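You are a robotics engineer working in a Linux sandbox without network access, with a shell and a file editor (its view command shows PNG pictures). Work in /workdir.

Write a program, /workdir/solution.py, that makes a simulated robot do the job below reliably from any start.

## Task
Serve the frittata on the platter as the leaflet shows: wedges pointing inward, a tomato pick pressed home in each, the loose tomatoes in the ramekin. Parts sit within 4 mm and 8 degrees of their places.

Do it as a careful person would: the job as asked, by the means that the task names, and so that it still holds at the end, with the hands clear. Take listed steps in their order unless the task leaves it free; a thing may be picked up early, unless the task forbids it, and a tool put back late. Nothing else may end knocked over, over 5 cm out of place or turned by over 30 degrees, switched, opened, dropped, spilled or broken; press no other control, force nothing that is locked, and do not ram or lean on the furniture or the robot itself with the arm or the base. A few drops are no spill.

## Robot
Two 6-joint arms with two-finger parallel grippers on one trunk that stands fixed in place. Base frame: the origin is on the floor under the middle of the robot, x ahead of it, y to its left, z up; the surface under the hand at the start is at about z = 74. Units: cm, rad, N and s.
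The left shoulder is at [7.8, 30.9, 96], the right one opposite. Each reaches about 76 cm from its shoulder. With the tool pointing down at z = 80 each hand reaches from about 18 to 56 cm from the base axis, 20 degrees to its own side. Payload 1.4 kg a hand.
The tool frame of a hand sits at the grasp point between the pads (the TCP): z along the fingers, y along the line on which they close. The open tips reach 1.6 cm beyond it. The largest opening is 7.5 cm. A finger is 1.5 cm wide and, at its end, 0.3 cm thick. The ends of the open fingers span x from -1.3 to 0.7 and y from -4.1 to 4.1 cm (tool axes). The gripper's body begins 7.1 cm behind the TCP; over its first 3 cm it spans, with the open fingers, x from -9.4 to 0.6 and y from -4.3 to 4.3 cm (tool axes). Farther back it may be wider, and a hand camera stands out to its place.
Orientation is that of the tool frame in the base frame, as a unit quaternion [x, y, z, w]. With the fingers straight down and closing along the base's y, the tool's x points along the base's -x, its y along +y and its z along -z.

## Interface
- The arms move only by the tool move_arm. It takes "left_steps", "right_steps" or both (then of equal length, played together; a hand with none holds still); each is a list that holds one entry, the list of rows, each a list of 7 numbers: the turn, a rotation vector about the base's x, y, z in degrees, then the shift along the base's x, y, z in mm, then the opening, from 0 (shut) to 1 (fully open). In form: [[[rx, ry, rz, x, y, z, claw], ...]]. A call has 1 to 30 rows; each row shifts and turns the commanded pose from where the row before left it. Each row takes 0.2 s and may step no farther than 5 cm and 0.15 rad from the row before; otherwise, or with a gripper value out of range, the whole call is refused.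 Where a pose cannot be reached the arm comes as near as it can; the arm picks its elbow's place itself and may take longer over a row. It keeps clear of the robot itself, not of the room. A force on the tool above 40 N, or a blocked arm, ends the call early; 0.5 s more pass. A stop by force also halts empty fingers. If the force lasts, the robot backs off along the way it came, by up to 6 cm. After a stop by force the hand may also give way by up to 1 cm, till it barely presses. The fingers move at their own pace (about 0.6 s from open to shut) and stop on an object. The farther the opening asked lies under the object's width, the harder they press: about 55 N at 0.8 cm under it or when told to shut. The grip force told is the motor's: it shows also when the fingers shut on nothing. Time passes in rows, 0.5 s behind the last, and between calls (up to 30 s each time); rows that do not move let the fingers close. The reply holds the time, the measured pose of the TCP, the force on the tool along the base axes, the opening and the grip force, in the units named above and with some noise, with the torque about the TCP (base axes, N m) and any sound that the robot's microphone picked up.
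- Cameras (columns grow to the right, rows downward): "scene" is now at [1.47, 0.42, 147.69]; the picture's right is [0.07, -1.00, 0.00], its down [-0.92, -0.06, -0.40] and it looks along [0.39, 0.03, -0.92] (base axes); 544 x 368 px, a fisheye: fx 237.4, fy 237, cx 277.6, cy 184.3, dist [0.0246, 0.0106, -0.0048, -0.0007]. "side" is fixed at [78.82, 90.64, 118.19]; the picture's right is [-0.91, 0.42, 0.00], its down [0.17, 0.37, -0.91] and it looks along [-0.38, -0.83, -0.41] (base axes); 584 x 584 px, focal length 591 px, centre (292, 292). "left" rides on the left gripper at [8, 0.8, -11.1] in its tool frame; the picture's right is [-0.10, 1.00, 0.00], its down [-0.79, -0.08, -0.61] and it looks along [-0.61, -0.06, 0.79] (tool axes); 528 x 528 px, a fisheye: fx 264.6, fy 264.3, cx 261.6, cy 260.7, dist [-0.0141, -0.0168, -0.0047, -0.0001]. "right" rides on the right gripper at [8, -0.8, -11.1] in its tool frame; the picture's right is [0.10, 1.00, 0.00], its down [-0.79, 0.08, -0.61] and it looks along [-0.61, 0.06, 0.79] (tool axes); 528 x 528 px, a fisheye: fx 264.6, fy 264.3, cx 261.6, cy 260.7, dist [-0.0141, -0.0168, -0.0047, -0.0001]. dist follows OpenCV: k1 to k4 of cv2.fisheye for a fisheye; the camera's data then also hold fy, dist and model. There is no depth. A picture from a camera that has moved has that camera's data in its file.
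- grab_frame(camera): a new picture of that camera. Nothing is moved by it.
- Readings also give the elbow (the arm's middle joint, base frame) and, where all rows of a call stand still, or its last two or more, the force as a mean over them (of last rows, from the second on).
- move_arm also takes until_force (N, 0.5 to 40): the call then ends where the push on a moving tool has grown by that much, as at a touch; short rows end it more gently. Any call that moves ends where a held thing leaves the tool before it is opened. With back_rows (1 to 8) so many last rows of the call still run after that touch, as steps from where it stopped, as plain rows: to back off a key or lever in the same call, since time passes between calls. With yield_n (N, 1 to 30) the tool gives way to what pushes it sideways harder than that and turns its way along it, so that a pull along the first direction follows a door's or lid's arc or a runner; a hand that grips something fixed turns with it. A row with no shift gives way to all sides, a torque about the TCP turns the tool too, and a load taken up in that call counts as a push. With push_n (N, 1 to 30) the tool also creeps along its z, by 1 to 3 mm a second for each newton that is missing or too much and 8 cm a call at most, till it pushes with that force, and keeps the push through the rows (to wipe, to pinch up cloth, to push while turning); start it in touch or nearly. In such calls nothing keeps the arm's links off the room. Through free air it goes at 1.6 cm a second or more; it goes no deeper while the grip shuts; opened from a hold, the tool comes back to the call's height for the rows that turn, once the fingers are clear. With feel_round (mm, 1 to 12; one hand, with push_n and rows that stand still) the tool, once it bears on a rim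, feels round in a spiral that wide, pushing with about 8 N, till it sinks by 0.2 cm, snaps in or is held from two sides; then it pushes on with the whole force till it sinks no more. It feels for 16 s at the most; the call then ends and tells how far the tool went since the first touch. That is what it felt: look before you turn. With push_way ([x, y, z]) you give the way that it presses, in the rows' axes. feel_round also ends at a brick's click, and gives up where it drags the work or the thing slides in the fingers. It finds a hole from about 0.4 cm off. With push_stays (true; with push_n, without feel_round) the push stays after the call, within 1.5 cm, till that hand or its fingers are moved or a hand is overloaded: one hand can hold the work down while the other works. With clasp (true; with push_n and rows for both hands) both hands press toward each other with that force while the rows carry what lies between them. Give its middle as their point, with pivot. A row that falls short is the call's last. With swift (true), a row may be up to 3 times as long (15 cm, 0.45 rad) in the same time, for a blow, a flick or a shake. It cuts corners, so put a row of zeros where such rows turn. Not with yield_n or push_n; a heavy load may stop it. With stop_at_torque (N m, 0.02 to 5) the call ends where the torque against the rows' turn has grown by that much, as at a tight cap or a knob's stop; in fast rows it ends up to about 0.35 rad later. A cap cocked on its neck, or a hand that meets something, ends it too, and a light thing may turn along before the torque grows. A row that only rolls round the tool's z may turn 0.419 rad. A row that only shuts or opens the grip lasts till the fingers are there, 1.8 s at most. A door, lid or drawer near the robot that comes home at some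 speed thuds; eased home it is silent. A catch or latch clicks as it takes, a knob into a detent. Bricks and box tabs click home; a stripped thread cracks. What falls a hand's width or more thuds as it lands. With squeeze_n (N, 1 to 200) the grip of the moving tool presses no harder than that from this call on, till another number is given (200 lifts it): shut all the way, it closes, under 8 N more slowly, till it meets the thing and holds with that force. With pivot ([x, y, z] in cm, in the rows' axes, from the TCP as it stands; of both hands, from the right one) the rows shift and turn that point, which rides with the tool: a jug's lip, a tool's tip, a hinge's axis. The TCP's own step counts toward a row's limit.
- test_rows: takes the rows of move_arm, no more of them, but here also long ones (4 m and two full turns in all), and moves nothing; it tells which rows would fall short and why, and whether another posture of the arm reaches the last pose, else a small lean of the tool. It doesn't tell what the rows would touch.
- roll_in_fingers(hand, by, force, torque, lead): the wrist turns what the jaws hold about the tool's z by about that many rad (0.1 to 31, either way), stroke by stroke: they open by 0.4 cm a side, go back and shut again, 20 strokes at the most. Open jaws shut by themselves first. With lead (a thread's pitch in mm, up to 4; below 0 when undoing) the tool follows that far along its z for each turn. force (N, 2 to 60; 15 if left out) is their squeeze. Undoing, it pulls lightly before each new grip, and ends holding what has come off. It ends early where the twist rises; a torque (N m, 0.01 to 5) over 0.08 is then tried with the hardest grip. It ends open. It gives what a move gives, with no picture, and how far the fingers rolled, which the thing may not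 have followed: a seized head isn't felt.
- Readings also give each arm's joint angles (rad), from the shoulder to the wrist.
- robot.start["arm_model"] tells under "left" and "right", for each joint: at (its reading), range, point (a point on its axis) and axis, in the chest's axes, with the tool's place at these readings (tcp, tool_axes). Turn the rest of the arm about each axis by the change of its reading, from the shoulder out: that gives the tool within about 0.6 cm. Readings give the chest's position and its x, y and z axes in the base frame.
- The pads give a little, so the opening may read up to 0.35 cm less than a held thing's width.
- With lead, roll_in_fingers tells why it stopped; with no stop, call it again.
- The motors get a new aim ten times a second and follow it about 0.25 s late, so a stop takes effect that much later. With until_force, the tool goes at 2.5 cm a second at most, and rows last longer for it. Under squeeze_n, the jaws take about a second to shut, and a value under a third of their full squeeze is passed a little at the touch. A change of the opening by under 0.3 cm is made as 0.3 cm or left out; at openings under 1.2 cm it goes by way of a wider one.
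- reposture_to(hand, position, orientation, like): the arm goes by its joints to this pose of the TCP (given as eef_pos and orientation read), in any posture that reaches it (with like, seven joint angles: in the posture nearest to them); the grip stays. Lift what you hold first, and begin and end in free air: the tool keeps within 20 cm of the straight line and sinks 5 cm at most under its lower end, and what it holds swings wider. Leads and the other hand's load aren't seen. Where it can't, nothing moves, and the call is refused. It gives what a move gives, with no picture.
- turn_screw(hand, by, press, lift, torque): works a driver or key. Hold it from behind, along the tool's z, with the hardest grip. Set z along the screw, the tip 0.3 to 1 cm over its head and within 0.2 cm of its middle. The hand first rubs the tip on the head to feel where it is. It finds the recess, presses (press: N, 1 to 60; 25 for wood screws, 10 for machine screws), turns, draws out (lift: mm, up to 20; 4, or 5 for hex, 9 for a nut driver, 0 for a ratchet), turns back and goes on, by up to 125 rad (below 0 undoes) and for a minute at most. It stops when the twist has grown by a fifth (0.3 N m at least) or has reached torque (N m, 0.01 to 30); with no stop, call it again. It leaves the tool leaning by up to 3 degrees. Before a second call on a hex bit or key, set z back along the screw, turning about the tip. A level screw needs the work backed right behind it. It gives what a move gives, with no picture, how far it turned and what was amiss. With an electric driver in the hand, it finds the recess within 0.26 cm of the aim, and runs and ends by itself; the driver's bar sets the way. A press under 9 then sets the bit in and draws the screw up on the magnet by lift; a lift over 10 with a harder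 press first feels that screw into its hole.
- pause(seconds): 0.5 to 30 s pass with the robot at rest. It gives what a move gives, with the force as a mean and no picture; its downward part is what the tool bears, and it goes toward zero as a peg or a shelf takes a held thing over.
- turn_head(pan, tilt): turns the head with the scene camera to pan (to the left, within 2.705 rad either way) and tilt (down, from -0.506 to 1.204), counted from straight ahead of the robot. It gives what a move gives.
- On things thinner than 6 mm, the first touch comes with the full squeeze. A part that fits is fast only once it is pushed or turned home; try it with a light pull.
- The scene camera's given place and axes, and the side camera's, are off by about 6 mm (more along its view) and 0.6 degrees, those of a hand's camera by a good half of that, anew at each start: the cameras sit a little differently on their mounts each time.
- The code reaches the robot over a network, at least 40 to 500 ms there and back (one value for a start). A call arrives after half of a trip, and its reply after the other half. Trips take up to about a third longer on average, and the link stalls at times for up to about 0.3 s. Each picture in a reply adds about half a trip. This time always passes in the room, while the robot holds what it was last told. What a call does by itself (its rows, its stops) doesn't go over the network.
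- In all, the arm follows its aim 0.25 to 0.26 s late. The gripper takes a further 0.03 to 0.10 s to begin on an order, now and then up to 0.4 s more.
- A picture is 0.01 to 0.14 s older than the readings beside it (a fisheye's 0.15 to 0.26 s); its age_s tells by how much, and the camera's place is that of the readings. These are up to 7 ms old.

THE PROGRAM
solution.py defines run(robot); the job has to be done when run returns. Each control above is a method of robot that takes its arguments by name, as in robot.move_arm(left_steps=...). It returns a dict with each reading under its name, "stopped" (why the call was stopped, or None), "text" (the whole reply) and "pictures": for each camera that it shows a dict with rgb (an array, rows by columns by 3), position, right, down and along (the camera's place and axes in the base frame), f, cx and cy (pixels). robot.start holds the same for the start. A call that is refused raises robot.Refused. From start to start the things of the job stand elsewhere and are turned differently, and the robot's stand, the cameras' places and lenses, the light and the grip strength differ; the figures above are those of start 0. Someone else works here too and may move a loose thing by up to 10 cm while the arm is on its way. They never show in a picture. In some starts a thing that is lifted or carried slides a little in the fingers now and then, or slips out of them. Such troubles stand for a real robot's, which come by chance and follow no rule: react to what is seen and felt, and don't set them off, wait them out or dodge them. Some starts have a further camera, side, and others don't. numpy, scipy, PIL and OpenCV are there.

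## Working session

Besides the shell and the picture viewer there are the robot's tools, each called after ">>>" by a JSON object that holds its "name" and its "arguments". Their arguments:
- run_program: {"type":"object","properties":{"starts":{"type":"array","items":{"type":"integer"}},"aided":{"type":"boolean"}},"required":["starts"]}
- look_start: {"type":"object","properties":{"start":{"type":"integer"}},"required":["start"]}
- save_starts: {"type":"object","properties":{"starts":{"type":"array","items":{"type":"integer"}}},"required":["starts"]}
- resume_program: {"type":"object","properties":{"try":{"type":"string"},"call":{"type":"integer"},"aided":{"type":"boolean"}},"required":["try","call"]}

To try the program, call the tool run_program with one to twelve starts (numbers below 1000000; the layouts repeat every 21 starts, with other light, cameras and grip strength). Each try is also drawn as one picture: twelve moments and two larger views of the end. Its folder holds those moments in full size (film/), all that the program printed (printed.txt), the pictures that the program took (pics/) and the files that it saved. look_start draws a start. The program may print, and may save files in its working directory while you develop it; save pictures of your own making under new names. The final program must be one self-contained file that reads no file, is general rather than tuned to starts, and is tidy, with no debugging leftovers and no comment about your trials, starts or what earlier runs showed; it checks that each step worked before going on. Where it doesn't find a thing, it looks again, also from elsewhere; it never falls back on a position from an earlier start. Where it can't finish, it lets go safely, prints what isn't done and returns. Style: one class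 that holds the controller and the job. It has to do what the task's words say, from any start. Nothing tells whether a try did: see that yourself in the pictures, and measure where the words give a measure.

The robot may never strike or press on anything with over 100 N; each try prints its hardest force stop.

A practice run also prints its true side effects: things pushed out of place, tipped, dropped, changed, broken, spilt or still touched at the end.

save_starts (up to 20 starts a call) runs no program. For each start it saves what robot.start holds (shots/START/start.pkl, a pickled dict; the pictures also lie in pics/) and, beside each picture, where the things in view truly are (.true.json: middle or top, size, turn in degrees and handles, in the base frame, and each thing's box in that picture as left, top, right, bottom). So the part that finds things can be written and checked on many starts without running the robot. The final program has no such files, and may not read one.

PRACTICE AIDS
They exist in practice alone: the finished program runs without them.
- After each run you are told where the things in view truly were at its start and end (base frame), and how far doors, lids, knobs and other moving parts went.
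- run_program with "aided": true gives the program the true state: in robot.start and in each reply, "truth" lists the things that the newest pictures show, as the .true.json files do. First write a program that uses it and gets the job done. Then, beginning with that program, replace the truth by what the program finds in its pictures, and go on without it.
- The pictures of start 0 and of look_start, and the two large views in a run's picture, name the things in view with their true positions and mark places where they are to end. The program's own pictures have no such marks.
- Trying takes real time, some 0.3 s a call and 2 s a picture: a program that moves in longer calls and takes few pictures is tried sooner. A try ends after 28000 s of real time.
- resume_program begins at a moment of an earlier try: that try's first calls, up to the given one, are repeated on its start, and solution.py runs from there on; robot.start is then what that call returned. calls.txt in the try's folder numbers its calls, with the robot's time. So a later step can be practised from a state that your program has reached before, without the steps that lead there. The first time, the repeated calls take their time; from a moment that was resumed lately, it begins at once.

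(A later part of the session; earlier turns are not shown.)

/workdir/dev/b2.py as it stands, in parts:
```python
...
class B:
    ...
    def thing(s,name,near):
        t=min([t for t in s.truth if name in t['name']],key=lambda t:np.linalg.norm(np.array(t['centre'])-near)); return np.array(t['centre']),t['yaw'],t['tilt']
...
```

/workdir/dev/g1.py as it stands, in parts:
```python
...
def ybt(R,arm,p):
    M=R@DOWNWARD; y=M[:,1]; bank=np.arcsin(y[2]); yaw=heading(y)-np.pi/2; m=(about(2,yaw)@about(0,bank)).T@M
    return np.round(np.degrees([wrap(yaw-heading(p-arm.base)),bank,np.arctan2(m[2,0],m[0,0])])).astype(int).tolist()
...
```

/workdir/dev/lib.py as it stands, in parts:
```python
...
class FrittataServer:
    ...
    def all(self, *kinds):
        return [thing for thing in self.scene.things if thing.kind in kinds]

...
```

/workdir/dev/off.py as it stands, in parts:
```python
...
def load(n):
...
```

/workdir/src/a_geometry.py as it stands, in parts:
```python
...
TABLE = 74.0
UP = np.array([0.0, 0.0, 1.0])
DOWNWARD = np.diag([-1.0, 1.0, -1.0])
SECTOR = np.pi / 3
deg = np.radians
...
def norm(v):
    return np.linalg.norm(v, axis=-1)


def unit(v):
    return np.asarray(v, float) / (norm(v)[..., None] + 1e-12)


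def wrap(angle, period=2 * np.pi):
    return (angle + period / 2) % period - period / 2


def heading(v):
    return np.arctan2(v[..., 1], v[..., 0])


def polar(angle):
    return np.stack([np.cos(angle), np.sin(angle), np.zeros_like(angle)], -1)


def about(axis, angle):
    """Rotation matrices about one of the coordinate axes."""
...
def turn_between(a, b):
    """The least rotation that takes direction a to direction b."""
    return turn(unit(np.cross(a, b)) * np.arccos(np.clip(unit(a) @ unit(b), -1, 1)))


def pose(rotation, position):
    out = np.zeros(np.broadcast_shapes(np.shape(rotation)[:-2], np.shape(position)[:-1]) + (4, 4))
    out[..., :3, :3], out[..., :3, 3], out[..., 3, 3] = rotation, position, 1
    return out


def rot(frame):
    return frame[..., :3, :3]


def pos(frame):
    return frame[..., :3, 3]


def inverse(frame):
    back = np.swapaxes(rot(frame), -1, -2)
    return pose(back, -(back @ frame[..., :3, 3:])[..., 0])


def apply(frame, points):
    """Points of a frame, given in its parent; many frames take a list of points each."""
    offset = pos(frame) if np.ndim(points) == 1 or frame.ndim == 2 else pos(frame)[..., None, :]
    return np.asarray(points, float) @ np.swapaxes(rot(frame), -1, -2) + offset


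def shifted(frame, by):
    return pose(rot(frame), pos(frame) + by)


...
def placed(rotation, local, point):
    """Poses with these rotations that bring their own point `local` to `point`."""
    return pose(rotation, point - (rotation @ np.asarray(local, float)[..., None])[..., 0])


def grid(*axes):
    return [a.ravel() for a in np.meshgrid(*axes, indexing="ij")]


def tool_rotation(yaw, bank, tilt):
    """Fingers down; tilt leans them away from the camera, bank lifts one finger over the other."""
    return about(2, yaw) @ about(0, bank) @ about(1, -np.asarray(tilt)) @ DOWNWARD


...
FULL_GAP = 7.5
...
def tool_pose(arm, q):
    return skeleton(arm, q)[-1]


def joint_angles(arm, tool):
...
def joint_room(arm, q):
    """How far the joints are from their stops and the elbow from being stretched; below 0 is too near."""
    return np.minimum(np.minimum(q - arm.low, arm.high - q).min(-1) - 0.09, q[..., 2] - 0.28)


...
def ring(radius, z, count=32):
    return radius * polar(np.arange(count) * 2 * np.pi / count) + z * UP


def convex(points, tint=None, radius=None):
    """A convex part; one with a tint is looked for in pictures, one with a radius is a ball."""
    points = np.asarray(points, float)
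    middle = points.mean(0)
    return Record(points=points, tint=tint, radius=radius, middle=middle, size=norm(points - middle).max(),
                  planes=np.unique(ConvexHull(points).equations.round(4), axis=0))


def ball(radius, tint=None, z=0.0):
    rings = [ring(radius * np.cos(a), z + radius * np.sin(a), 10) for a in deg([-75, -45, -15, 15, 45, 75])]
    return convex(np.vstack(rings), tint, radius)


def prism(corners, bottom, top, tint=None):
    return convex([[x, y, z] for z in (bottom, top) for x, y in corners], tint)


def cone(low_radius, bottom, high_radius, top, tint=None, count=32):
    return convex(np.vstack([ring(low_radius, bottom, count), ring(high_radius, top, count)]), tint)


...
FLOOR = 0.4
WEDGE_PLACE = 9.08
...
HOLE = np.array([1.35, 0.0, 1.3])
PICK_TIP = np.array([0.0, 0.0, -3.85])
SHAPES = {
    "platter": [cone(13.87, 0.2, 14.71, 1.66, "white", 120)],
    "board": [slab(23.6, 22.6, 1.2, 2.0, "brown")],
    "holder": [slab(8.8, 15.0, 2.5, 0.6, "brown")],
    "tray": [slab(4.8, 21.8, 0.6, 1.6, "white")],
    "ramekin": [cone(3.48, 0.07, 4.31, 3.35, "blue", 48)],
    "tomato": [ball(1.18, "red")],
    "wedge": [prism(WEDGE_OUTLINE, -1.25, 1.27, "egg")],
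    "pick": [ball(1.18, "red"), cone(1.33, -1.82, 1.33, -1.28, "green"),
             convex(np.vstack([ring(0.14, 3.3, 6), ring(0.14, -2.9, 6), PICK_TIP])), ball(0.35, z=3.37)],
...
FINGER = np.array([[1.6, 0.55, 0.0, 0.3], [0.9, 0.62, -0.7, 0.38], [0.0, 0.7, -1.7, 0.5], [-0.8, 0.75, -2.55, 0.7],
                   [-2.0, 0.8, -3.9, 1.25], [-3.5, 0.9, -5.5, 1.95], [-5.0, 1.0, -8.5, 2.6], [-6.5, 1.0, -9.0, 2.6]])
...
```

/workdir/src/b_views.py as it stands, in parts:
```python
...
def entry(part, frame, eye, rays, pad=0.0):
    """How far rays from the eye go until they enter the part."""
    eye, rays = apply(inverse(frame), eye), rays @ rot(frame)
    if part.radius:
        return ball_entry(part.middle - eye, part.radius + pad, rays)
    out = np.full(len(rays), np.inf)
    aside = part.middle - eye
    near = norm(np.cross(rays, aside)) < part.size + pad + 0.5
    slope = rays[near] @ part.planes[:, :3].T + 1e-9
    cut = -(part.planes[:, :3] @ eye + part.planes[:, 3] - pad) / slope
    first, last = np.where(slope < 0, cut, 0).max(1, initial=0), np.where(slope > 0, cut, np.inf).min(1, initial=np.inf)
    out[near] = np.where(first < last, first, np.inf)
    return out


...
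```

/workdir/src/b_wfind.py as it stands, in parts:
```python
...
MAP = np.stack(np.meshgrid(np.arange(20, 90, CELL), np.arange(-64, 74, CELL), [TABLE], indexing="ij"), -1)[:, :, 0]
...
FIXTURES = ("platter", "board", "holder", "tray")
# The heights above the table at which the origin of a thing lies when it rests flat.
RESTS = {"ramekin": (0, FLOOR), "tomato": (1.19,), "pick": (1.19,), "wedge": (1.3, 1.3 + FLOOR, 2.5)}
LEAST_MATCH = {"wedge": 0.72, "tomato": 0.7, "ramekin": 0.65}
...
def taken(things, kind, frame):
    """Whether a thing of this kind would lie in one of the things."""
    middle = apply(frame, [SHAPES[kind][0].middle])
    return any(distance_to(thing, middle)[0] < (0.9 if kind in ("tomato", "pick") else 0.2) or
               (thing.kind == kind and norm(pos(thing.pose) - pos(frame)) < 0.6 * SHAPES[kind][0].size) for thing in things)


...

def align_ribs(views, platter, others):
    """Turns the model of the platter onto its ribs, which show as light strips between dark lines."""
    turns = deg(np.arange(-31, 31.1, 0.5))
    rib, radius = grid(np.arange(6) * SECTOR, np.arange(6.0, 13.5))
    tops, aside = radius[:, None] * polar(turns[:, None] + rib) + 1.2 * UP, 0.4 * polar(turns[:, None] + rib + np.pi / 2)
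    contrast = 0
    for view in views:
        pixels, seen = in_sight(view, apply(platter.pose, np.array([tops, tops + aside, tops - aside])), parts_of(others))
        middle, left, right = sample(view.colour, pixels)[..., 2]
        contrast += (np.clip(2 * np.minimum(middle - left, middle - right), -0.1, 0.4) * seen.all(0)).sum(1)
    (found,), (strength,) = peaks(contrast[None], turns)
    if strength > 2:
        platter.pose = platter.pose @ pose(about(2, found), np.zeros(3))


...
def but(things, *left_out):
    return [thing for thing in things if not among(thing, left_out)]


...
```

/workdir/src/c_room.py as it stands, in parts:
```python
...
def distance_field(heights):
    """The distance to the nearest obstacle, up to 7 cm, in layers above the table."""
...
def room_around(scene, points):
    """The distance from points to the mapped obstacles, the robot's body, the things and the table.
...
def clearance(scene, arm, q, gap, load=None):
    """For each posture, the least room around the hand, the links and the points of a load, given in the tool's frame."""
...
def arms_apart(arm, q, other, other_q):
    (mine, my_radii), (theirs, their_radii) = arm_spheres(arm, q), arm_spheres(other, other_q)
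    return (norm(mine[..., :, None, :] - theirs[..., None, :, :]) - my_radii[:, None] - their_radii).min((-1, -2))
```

```bash
cd /workdir; python - <<'EOF'
import re
p='src/a_geometry.py'; s=open(p).read()
s=s.replace('''def convex(points, tint=None, radius=None):
    """A convex part; one with a tint is looked for in pictures, one with a radius is a ball."""
    points = np.asarray(points, float)
    middle = points.mean(0)
    return Record(points=points, tint=tint, radius=radius, middle=middle, size=norm(points - middle).max(),
''','''def convex(points, tint=None, radius=None, hollow=False):
    """A convex part; one with a tint is looked for in pictures, one with a radius is a ball."""
    points = np.asarray(points, float)
    middle = points.mean(0)
    return Record(points=points, tint=tint, radius=radius, hollow=hollow, middle=middle, size=norm(points - middle).max(),
''')
s=s.replace('''def cone(low_radius, bottom, high_radius, top, tint=None, count=32):
    return convex(np.vstack([ring(low_radius, bottom, count), ring(high_radius, top, count)]), tint)
''','''def dish(low_radius, bottom, high_radius, top, tint, count):
    return convex(np.vstack([ring(low_radius, bottom, count), ring(high_radius, top, count)]), tint, hollow=True)
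''')
s=s.replace('cone(13.87','dish(13.87').replace('cone(3.48','dish(3.48').replace('cone(1.33, -1.82, 1.33, -1.28, "green")','prism(ring(1.33, 0)[:, :2], -1.82, -1.28, "green")')
s=s.replace('''PICK_TIP = np.array([0.0, 0.0, -3.85])
''','''PICK_TIP = np.array([0.0, 0.0, -3.85])
PICK_SEAT = HOLE + 1.85 * UP
''')
open(p,'w').write(s)
p='src/b_views.py'; s=open(p).read()
s=s.replace('''    out[near] = np.where(first < last, first, np.inf)
''','''    through_opening = part.hollow & (np.abs(eye[2] + first * rays[near, 2] - part.points[:, 2].max() - pad) < 0.01)
    out[near] = np.where(first < last, np.where(through_opening, last, first), np.inf)
''')
open(p,'w').write(s)
p='src/b_wfind.py'; s=open(p).read()
s=s.replace('"tomato": (1.19,)','"tomato": (1.19, 2.0)')
s=s.replace('''def align_ribs(views, platter, others):
    """Turns the model of the platter onto its ribs, which show as light strips between dark lines."""
    turns = deg(np.arange(-31, 31.1, 0.5))
''','''def align_ribs(views, platter, others, span=31):
    """Turns the model of the platter onto its ribs, which show as light strips between dark lines."""
    turns = deg(np.arange(-span, span + 0.1, 0.5))
''')
open(p,'w').write(s)
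EOF
cat > src/d_plan.py <<'EOF'


# ---------------------------------------------------------------- planning

HOVER = 4.5
PAD = np.array([0.05, 0.0, 1.0])
FINGERTIP = np.array([0.2, 0.0, 1.3])
TILTS = deg(np.r_[-45:30:7.5, 30:66:4])
FLIPS = np.array([0, np.pi])


def strain(arm, q):
    """What speaks against postures for coming near a joint's stop; infinite beyond it."""
    room = joint_room(arm, q)
    return np.where(room < 0, np.inf, 12 * np.maximum(0.25 - room, 0) ** 2)


def crowding(room):
    return np.where(room < 0.05, np.inf, 6 * np.maximum(0.8 - room, 0) ** 2)


def entry_strain(arm, tools):
    return strain(arm, joint_angles(arm, tools)) + 0.3 * strain(arm, joint_angles(arm, shifted(tools, HOVER * UP)))


def entry_room(scene, arm, tools, gaps):
    """The least room around the hand on its way down to these poses."""
    return np.min([clearance(scene, arm, joint_angles(arm, shifted(tools, height * UP)), gaps) + 0.15 * height
                   for height in (0, 1, 2.5)], 0)


def without(scene, *things):
    return Record(things=but(scene.things, *things), field=scene.field)


def cheapest(costs, surcharge, patience=2000):
    """The index and the total of the best choice, where the surcharge is too slow to be reckoned for all."""
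    order = np.argsort(costs)[:min(np.isfinite(costs).sum(), patience)]
    best, least = None, np.inf
    for first in range(0, len(order), 100):
        chunk = order[first:first + 100]
        if costs[chunk[0]] >= least - 0.05:
            break
        totals = costs[chunk] + surcharge(chunk)
        if totals.min() < least:
            best, least = chunk[totals.argmin()], totals.min()
    return best, least


def on_its_side(thing):
    return thing.kind == "wedge" and abs(thing.pose[2, 2]) < 0.6


def tip_angle(held):
    """How far a held pick's tip points from the fingers' way toward the camera."""
    return np.arctan2(-held[..., 0, 2], -held[..., 2, 2])


def pinches_slice(held):
    """Whether fingers that close on a pick's tomato would meet the slice under it first."""
    x, y, z = np.moveaxis(apply(held, ring(1.33, -1.28, 24)), -1, 0)
    front, back = (np.interp(-z, -FINGER[:, 0], FINGER[:, i]) for i in (1, 2))
    return ((np.abs(y) > 1.1) & (z < 1.7) & (x < front + 0.1) & (x > back - 0.1)).any(-1)


def grasps(thing):
    """Poses of the tool that take hold of a thing, the openings to come with, and what speaks against each."""
    at, banks = pos(thing.pose), deg(np.arange(-32, 33, 8))
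    if thing.kind == "ramekin":
        around, flip, skew, bank, tilt = grid(deg(np.arange(0, 360, 15)), FLIPS, deg([-30, -15, 0, 15, 30]), 2 * banks[2:-2], TILTS)
        seats = pose(about(2, around) @ about(0, deg(-15)), at + 3.8 * polar(around + np.pi / 2) + 2.2 * UP)
        gaps, costs = np.full(len(tilt), 2.6), (skew / 0.3) ** 2 + (bank / 0.25) ** 2
    elif on_its_side(thing):
        flip, skew, bank, tilt = grid(FLIPS, deg([-12, 0, 12]), banks[1:-1], TILTS)
        seats = pose(about(2, heading(thing.pose[:3, 2]) + np.pi / 2), apply(thing.pose, [1.6, 0, 0]))
        gaps, costs = np.full(len(tilt), 4.4), (skew / 0.25) ** 2 + (bank / 0.22) ** 2
    elif thing.kind == "wedge":
        along, rise, spare, flip, skew, bank, tilt = grid([0.4, 1.4, 2.6], [0, 0.4], [1.3, 2.2], FLIPS, deg([-12, 0, 12]), banks[1:-1], TILTS)
        seats = thing.pose @ pose(np.eye(3), np.c_[along, 0 * along, rise - 0.1])
        gaps, costs = 3.3 + 0.56 * along + spare, (skew / 0.25) ** 2 + (bank / 0.22) ** 2 + 0.3 * (along - 1.4) ** 2 + rise
    elif thing.kind == "tomato":
        rise, gaps, flip, skew, bank, tilt = grid([0, 0.2, 0.35], [3.1, 3.9], FLIPS, deg(np.arange(-90, 90, 10)), banks, TILTS)
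        seats, costs = pose(np.eye(3), at + rise[:, None] * UP), (bank / 0.4) ** 2 + (rise / 0.25) ** 2
    else:
        along, rise, narrow, flip, skew, bank, tilt = grid([0, 0.3, -2.9], [0, 0.25], [0, 0.8], FLIPS, deg(np.arange(-40, 41, 10)), banks, TILTS)
        seats = pose(about(2, heading(thing.pose[:3, 2])), at + np.outer(along, thing.pose[:3, 2]) + rise[:, None] * UP)
        gaps, costs = np.where(along < 0, 2.3, 4.0) - narrow, (bank / 0.4) ** 2 + (rise / 0.25) ** 2 + np.where(along < 0, 6, along)
    tools = seats @ placed(tool_rotation(flip + skew, bank, tilt), PAD, np.zeros(3))
    if thing.kind == "pick":
        held = inverse(tools) @ thing.pose
        costs = costs + np.where(along < 0, (held[:, 1, 2] / 0.4) ** 2, (held[:, 1, 2] / 0.25) ** 2 + 2 * pinches_slice(held))
    return Record(tools=tools, gaps=gaps, costs=costs + 0.5 * (tilt - 0.25) ** 2)


def plan_grasp(scene, arm, thing, places=None):
    """The best grasp from which the thing can go to one of the places; with none given, a pick is to be pivoted."""
    options = grasps(thing)
    costs = options.costs + entry_strain(arm, options.tools)
    able = np.isfinite(costs)
    tools, gaps, costs = options.tools[able], options.gaps[able], costs[able]
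    holds, ends = inverse(thing.pose) @ tools, tools.copy()
    if places:
        onward = np.full(len(tools), np.inf)
        for frame, cost in zip(places.frames, places.costs):
            totals = cost + strain(arm, joint_angles(arm, frame @ holds))
            ends[totals < onward], onward = frame @ holds[totals < onward], np.minimum(onward, totals)
        costs = costs + onward
    elif thing.kind == "pick":
        held = inverse(holds)
        costs[(tip_angle(held) < deg(40)) | (np.abs(held[:, 1, 2]) > 0.3) | (norm(pos(held) - PAD) > 0.6)] = np.inf

    def surcharge(k):
        after = crowding(entry_room(without(scene, thing), arm, ends[k], gaps[k]) + 0.1) if places else 0
        return crowding(entry_room(scene, arm, tools[k], gaps[k])) + after

    best, cost = cheapest(costs, surcharge)
    return None if best is None else Record(arm=arm, thing=thing, tool=tools[best], gap=gaps[best], cost=cost)


def plan_release(scene, arm, places):
    """The best of the places for what the hand holds, and how wide to open there."""
    choice, spare = grid(np.arange(len(places.frames)), [1.8, 1.2, 0.7])
    tools = places.frames[choice] @ inverse(arm.held)
    costs = places.costs[choice] + entry_strain(arm, tools) + 0.5 * (1.8 - spare) ** 2
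    best, cost = cheapest(costs, lambda k: crowding(entry_room(scene, arm, tools[k], arm.gap + spare[k]) + 0.1))
    return None if best is None else Record(frame=places.frames[choice[best]], gap=arm.gap + spare[best], cost=cost)


def on_platter(platter, angle, radius, height):
    return platter.pose @ pose(about(2, angle), radius * polar(angle) + height * UP)


def slots(platter):
    return on_platter(platter, (np.arange(6) + 0.5) * SECTOR, WEDGE_PLACE, FLOOR + 1.3)


def ramekin_places(platter):
    return Record(frames=on_platter(platter, deg(np.arange(0.0, 360, 10)), 0, FLOOR), costs=np.zeros(36))


def tomato_places(arm, platter, ramekin, tomatoes):
    """Places in the ramekin beside the tomatoes there: the leaflet's square, from the far side, and as low as can be."""
    angle, drop = grid(deg(np.arange(0, 360, 15)), [0.1, 0.5, 0.9, 1.3, 1.8])
    spots = pos(ramekin.pose) + 1.85 * polar(angle + heading(platter.pose[:3, 0])) + (1.58 + drop[:, None]) * UP
    costs = 0.6 * drop ** 2 + 2 * np.sin(2 * angle) ** 2 - 0.15 * (norm(spots[:, :2] - arm.base[:2]) - norm(pos(ramekin.pose)[:2] - arm.base[:2]))
    for tomato in tomatoes:
        away = spots - pos(tomato.pose)
        costs += np.where(norm(away) < 2.4, np.inf, 4 * np.maximum(2.5 - norm(away[:, :2]), 0) ** 2)
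    spot, yaw, bank, tilt = grid(np.flatnonzero(np.isfinite(costs)), deg(np.arange(-60, 61, 20)), deg([-15, 0, 15]), deg(np.arange(10, 46, 7)))
    rotations = tool_rotation(heading(pos(ramekin.pose) - arm.base) + yaw, bank, tilt)
    return Record(frames=pose(rotations @ rot(arm.held), spots[spot]), costs=costs[spot] + bank ** 2)


def levelled(thing):
    """The rotation nearest to the thing's in which it lies at rest."""
    axis = thing.pose[:3, 2]
    if thing.kind == "pick":
        return turn_between(axis, polar(heading(axis)) - 0.08 * UP) @ rot(thing.pose)
    if on_its_side(thing):
        faces = SHAPES["wedge"][0].planes[:, :3] @ rot(thing.pose).T
        return turn_between(faces[faces[:, 2].argmin()], -UP) @ rot(thing.pose)
    return turn_between(axis, UP * np.sign(axis[2])) @ rot(thing.pose)


def spare_places(scene, arm, user, thing):
    """Free places on the table where an arm can lay a thing so that it is handy for the arm that is to use it."""
    x, y = grid(np.arange(27, 50, 2.0), np.arange(-36, 46, 2.0))
    spots, scene = np.c_[x, y, TABLE + 0 * x], without(scene, thing)
    room = room_around(scene, spots[:, None] + np.vstack([ring(0, 2, 1), ring(2.8, 2, 8), ring(5.5, 2, 16)])).min(1)
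    costs = np.where(room < 1.5, np.inf, 0.5 * (4.1 - room) ** 2) + 0.02 * norm(spots - pos(thing.pose))
    for base in (arm.base, user.base):
        costs += (np.maximum(np.abs(norm(spots[:, :2] - base[:2]) - 38) - 4, 0) / 4) ** 2
    for platter in (other for other in scene.things if other.kind == "platter"):
        costs += (np.maximum(25 - norm(spots - pos(platter.pose)), 0) / 2) ** 2
    best = np.argsort(costs)[:9:4]
    spot, yaw, askew = grid(best, deg(np.arange(0, 360, 15)), [0, 1])
    rotations = about(2, yaw) @ np.array([levelled(thing), rot(thing.pose)])[askew]
    points = np.vstack([part.points for part in SHAPES[thing.kind]])
    frames = pose(rotations, spots[spot] + (0.03 - (rotations[:, 2] @ points.T).min(1))[:, None] * UP)
    # Wedges are best taken from behind, picks from beyond their tip.
    axis = {"wedge": -rotations[:, :, 0], "pick": rotations[:, :, 2]}.get(thing.kind)
    off = 0 if axis is None else wrap(heading(axis) - heading(spots[spot] - user.base))
    return Record(frames=frames, costs=costs[spot] - costs[best[0]] + 2 * off ** 2 + 8 * askew)


def plan_shove(scene, arm, wedge):
    """A push with the shut fingertips that topples a wedge off its side, or swings its tip round to where it can be taken."""
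    if on_its_side(wedge):
        up = np.sign(wedge.pose[2, 1])
        after = wedge.pose @ pose(about(0, up * np.pi / 2), [0, -1.0 * up, -3.1])
        pushes = [([2.6, 1.3 * up, 3.0], [2.6, 1.3 * up, -2.2], pose(about(2, heading(after[:3, 0])), pos(after)))]
    else:
        pushes = [([-2.6, 2.6 * side, 0.1], [-2.6, -2.8 * side, 0.1], wedge.pose @ placed(about(2, side * deg(35)), [2.7, 0, 0], [2.7, 0, 0]))
                  for side in (1, -1)]
    yaw, bank, tilt = grid(heading(pos(wedge.pose) - arm.base) + deg(np.arange(-90, 91, 15)), deg([-30, -15, 0, 15, 30]), TILTS)
    plans = []
    for start, end, after in pushes:
        starts, ends = (placed(tool_rotation(yaw, bank, tilt), FINGERTIP, apply(wedge.pose, point)) for point in (start, end))
        off = wrap(heading(after[:3, 0]) - heading(pos(after) - arm.base), np.pi)
        costs = entry_strain(arm, starts) + entry_strain(arm, ends) + bank ** 2 + 0.5 * tilt ** 2 + 2 * off ** 2
        best, cost = cheapest(costs, lambda k: crowding(entry_room(scene, arm, starts[k], 0.0))
                              + crowding(entry_room(without(scene, wedge), arm, ends[k], 0.0)))
        if best is not None:
            plans.append(Record(start=starts[best], end=ends[best], after=after, cost=cost))
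    return min(plans, key=lambda plan: plan.cost, default=None)


def turning(platter, goal, angle, steps):
    """Poses of the platter on its way to a place, turning by an angle."""
    return pose(about(2, steps * angle) @ rot(platter.pose), pos(platter.pose) + np.outer(steps, goal - pos(platter.pose)))


RIM_GAP = 2.2


def rim_grips(scene, arm, platter, frames):
    """The best pinches on the rim with which the hand can follow the platter through these poses."""
    around, flip, lean, tilt = grid(deg(np.arange(0, 360, 3)), FLIPS, deg([10, 20, 30]), deg(np.arange(-40, 41, 10)))
    seats = pose(about(2, around - np.pi / 2) @ about(0, -lean), 14.1 * polar(around) + 1.15 * UP)
    grips = seats @ placed(tool_rotation(flip, 0 * flip, tilt), PAD, np.zeros(3))
    costs = np.max([entry_strain(arm, frame @ grips) for frame in frames], 0) + 3 * (lean - 0.45) ** 2 + tilt ** 2
    order = np.argsort(costs)[:min(np.isfinite(costs).sum(), 900)]
    grips, costs = grips[order], costs[order]
    aside = without(scene, platter, *(thing for thing in scene.things if thing.home))
    rooms = [entry_room(scene, arm, frames[0] @ grips, RIM_GAP)] + [entry_room(aside, arm, frame @ grips, RIM_GAP) for frame in frames[1:]]
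    costs = costs + crowding(np.min(rooms, 0))
    order = np.argsort(costs)[:min(np.isfinite(costs).sum(), 120)]
    return grips[order], costs[order]


def plan_turn(scene, arms, platter, frames):
    """A pinch on the rim for each hand, in the platter's frame: far apart, and clear of each other."""
    (lefts, left_costs), (rights, right_costs) = (rim_grips(scene, arm, platter, frames) for arm in arms)
    i, j = grid(np.arange(len(lefts)), np.arange(len(rights)))
    costs = left_costs[i] + right_costs[j] + (np.maximum(26 - norm(pos(lefts[i]) - pos(rights[j])), 0) / 7) ** 2

    def surcharge(k):
        left, right = joint_angles(arms[0], frames[:, None] @ lefts[i[k]]), joint_angles(arms[1], frames[:, None] @ rights[j[k]])
        return crowding(arms_apart(arms[0], left, arms[1], right).min(0) - 2.5)

    best, _ = cheapest(costs, surcharge, 15000)
    return None if best is None else [lefts[i[best]], rights[j[best]]]


PEG = np.array([0.1, 0.0, 0.7])
PEG_RADIUS = 3.1
# A pick is turned in the fingers until its tip leans by this much from their way.
TIP_ANGLE = deg(30)


def peg_poses(tool, held, rotation, angles, back=0.0):
    """Poses of the helping hand whose shut fingertips lie across the stick of a held pick at these angles."""
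    offsets = PEG_RADIUS * np.stack([np.sin(angles), np.full(len(angles), -held[1, 2]), np.cos(angles)], -1)
    return placed(rotation, PEG + back * UP, apply(tool, pos(held) + offsets))


def plan_pivot(scene, arm, helper):
    """Where the two hands meet to turn a pick: the holding hand's pose and the helping hand's rotation."""
    spots = np.stack(grid(np.arange(34, 45, 2), np.arange(-16, 1, 2), TABLE + np.arange(8, 15)), -1)
    yaw = heading(spots - helper.base)
    tools = placed(tool_rotation(yaw + np.pi / 2, 0 * yaw, deg(10) + 0 * yaw), PAD, spots)
    rotations = about(2, yaw) @ about(1, deg(-65)) @ about(2, -np.pi / 2) @ DOWNWARD
    pegs = joint_angles(helper, np.array([peg_poses(tool, arm.held, rotation, deg([150, 90, 30])) for tool, rotation in zip(tools, rotations)]))
    q = joint_angles(arm, tools)
    costs = strain(arm, q) + strain(helper, pegs).max(1) + 0.15 * spots[:, 2] + 0.004 * norm(spots[:, :2] - [41, -6]) ** 2
    swept = PAD + np.vstack([ring(4, 0, 12)[:, [0, 2, 1]]])
    best, _ = cheapest(costs, lambda k: crowding(np.minimum(clearance(scene, arm, q[k], arm.gap, swept),
                                                            clearance(scene, helper, pegs[k], 0.0).min(1)) - 1.5))
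    if best is None:
        raise RuntimeError("no room to turn the pick")
    return tools[best], rotations[best]


def pick_places(wedge, held):
    """Poses of a held pick that stands pressed home in a wedge."""
    upright = turn_between(held[:3, 2], UP) @ rot(held)
    return Record(frames=pose(about(2, deg(np.arange(0, 360, 6))) @ upright, apply(wedge.pose, PICK_SEAT)), costs=np.zeros(60))


def load_points(arm):
    """The corners of what the hand holds, in the tool's frame."""
    if arm.load:
        return apply(arm.held, np.vstack([part.points[::1 + len(part.points) // 20] for part in SHAPES[arm.load.kind]]))
    return None


def detours(arm, start, goal):
    """Lists of postures that end at the goal: the direct way first, then higher ones and ones nearer to the robot."""
    def lifted(q, up, back):
        return joint_angles(arm, shifted(tool_pose(arm, q), up * UP - back * polar(q[0])))

    yield [goal]
    for up, back in ((3, 0), (6, 0), (6, 6), (12, 4), (16, 14)):
        yield [lifted((start + goal) / 2, up, back), goal]
        yield [lifted(start, up, back), lifted(goal, up, back), goal]
        yield [lifted(start, up, back), lifted((start + goal) / 2, up + 3, back + 8), lifted(goal, up, back), goal]


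def viewpoint(scene, arm, point, earlier=(), wanted=UP, distances=(6, 10)):
    """A posture from which the hand's camera looks at a point, from another side than the earlier views did."""
    yaw, bank, tilt, aside, ahead = grid(heading(point - arm.base) + deg(np.arange(-100, 101, 20)), deg([-30, -15, 0, 15, 30]),
                                         deg(np.arange(-30, 46, 15)), [2.5, 7], distances)
    tools = placed(tool_rotation(yaw, bank, tilt), np.c_[aside, 0 * aside, ahead], point)
    q, sights = joint_angles(arm, tools), unit(pos(tools @ arm.seat) - point)
    costs = 4 * (1 - sights @ wanted) + 0.3 * np.abs(q - arm.reading).max(1) + 0.05 * ahead + strain(arm, q)
    for view in earlier:
        costs += 3 * np.exp(-(norm(sights - unit(pos(view.eye) - point)) / 0.45) ** 2)
    best, _ = cheapest(costs, lambda k: crowding(clearance(scene, arm, q[k], FULL_GAP, load_points(arm)) - 1.2))
    if best is None:
        raise RuntimeError("no place to look from")
    return q[best]
EOF
sed -i '/^HOVER = 4.5$/d' src/e_motion.py
./mk.sh survey
cat > dev/g4.py <<'EOF'
from off import *
from g1 import ybt
def world(n):
    arms,views,things,T=pickle.load(open(f'/workdir/dev/w{n}.pkl','rb')); H=np.load(f'/workdir/dev/h{n}.npy')[-len(MAP):]; H[:10]=H[10]
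    for t in things: t.home=False
    for a in arms: a.slack=np.zeros(6); a.load=None
    pl=things[0]; pl.pose=pose(np.eye(3),pos(pl.pose))
    return arms,Record(field=distance_field(H),things=things)
if __name__=='__main__':
  for n in map(int,sys.argv[1:]):
    arms,scene=world(n); L,R=arms; pl=scene.things[0]; t0=time.time(); out=[]
    for t in scene.things:
        if t.kind in FIXTURES: continue
        arm=L if t.kind=='wedge' else R
        places={'wedge':Record(frames=slots(pl)[2:3],costs=[0]),'ramekin':ramekin_places(pl)}.get(t.kind)
        p=None if on_its_side(t) else plan_grasp(scene,arm,t,places); s='%s%.1f'%(t.kind[0],p.cost) if p else t.kind[0]+'-'
        if not p or p.cost>5:
            p=plan_grasp(scene,arm,t,spare_places(scene,arm,arm,t)); s+='/S%.1f'%p.cost if p else '/S-'
            if not p and t.kind=='wedge':
                p=plan_shove(scene,arm,t); s+='/P%.1f'%p.cost if p else '/P-'
            if not p or p.cost>8: s+='(%.0f,%.0f)'%tuple(pos(t.pose)[:2])
        out.append(s)
    t1=time.time()
    g=plan_turn(scene,arms,pl,turning(pl,pos(pl.pose),SECTOR,np.linspace(0,1,5)))
    print(n,'%.0fs'%(t1-t0),' '.join(out),'| turn %.0fs'%(time.time()-t1),g and [(round(np.degrees(heading(pos(x)))%360),ybt(rot(x),a,apply(pl.pose,pos(x)))) for a,x in zip(arms,g)],flush=True)
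EOF
cd dev; (python g4.py 0 1 2 3 4 > /tmp/a.txt 2>&1 &  python g4.py 5 6 7 8 9 >/tmp/b.txt 2>&1; wait); cat /tmp/a.txt /tmp/b.txt
```

```text
1497 solution.py
0 26s r0.0 w-/S6.1 w-/S3.4 w-/S3.0 w0.4 w-/S3.2 w0.4 p0.3 t0.0 t0.0 p0.7 t0.1 p5.4/S6.2 p0.1 t0.5 p1.7 p-/S9.9(75,-31) | turn 4s [(102, [30, -20, 0]), (198, [-107, 20, 0])]
1 24s r0.9 w1.3 w-/S7.3 w0.4 w-/S-/P2.5 w-/S3.1 w-/S3.2 p0.1 t0.0 t0.0 t0.0 p0.1 t0.0 p1.8 p0.4 p2.0 p-/S4.4 | turn 4s [(99, [31, -20, 0]), (201, [-98, 20, 0])]
2 12s r0.9 w0.7 w-/S3.0 w0.7 w0.4 w-/S-/P1.5 w0.4 p1.0 t0.0 t0.0 t0.0 t0.1 p0.2 p0.9 p2.2 p4.5 p2.2 | turn 4s [(88, [23, -10, 20]), (198, [-96, 20, 0])]
3 8s r0.0 w0.3 w-/S4.0 w-/S5.2 w-/S4.6 w0.4 w0.4 t0.0 p0.1 t0.0 p-/S3.6 t0.0 p0.7 p0.2 t0.0 p0.1 p1.5 | turn 6s [(88, [23, -10, 20]), (201, [-92, 10, 0])]
4 24s r1.5 w-/S2.8 t0.0 t0.0 t0.0 t0.1 p0.8 p0.1 p-/S8.4(23,-24) p0.1 p4.6 w0.4 w-/S3.7 w-/S-/P1.9 w0.8 w0.4 p5.9/S4.6 | turn 3s [(91, [25, -10, 20]), (195, [-101, 20, 0])]
5 9s r1.8 w-/S3.4 w0.9 w0.5 w-/S3.6 w-/S3.4 t0.2 t0.0 t0.3 p0.1 p0.1 p0.1 p0.3 t0.0 p3.2 p2.9 w1.0 | turn 6s [(68, [-8, -10, 30]), (165, [31, -20, 0])]
6 22s r0.0 w-/S4.4 w-/S3.2 w1.8 t0.0 t0.0 p-/S3.9 t0.1 p0.1 p2.5 p0.1 p6.9/S3.9 w0.2 w1.7 w-/S3.2 t0.4 p-/S9.0(78,-29) | turn 4s [(96, [28, -10, 10]), (198, [-102, 10, 0])]
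7 17s r0.9 w0.2 w-/S-/P4.6 w1.3 w-/S3.0 w-/S3.1 t0.0 t0.0 p2.7 p0.3 t0.0 t0.0 p0.1 p3.5 p0.1 p1.5 w-/S5.9 | turn 4s [(105, [31, -10, 0]), (204, [-101, 10, 10])]
8 14s r0.0 w1.6 w-/S3.3 w-/S2.8 w-/S4.7 w0.7 w-/S3.3 t1.9 t0.1 t0.0 p0.1 p3.0 p0.9 p0.1 t0.1 p0.1 p0.1 | turn 4s [(102, [29, -20, 0]), (201, [-104, 20, 0])]
9 38s r0.0 w1.3 w0.2 w-/S4.2 w0.2 w-/S7.1 t0.3 t0.0 t0.0 t0.0 p-/S4.7 p-/S7.9 p3.0 p-/S-(60,-31) p-/S4.1 p-/S4.1 w-/S5.1 | turn 2s [(102, [28, -20, 0]), (198, [-108, 20, 0])]
```

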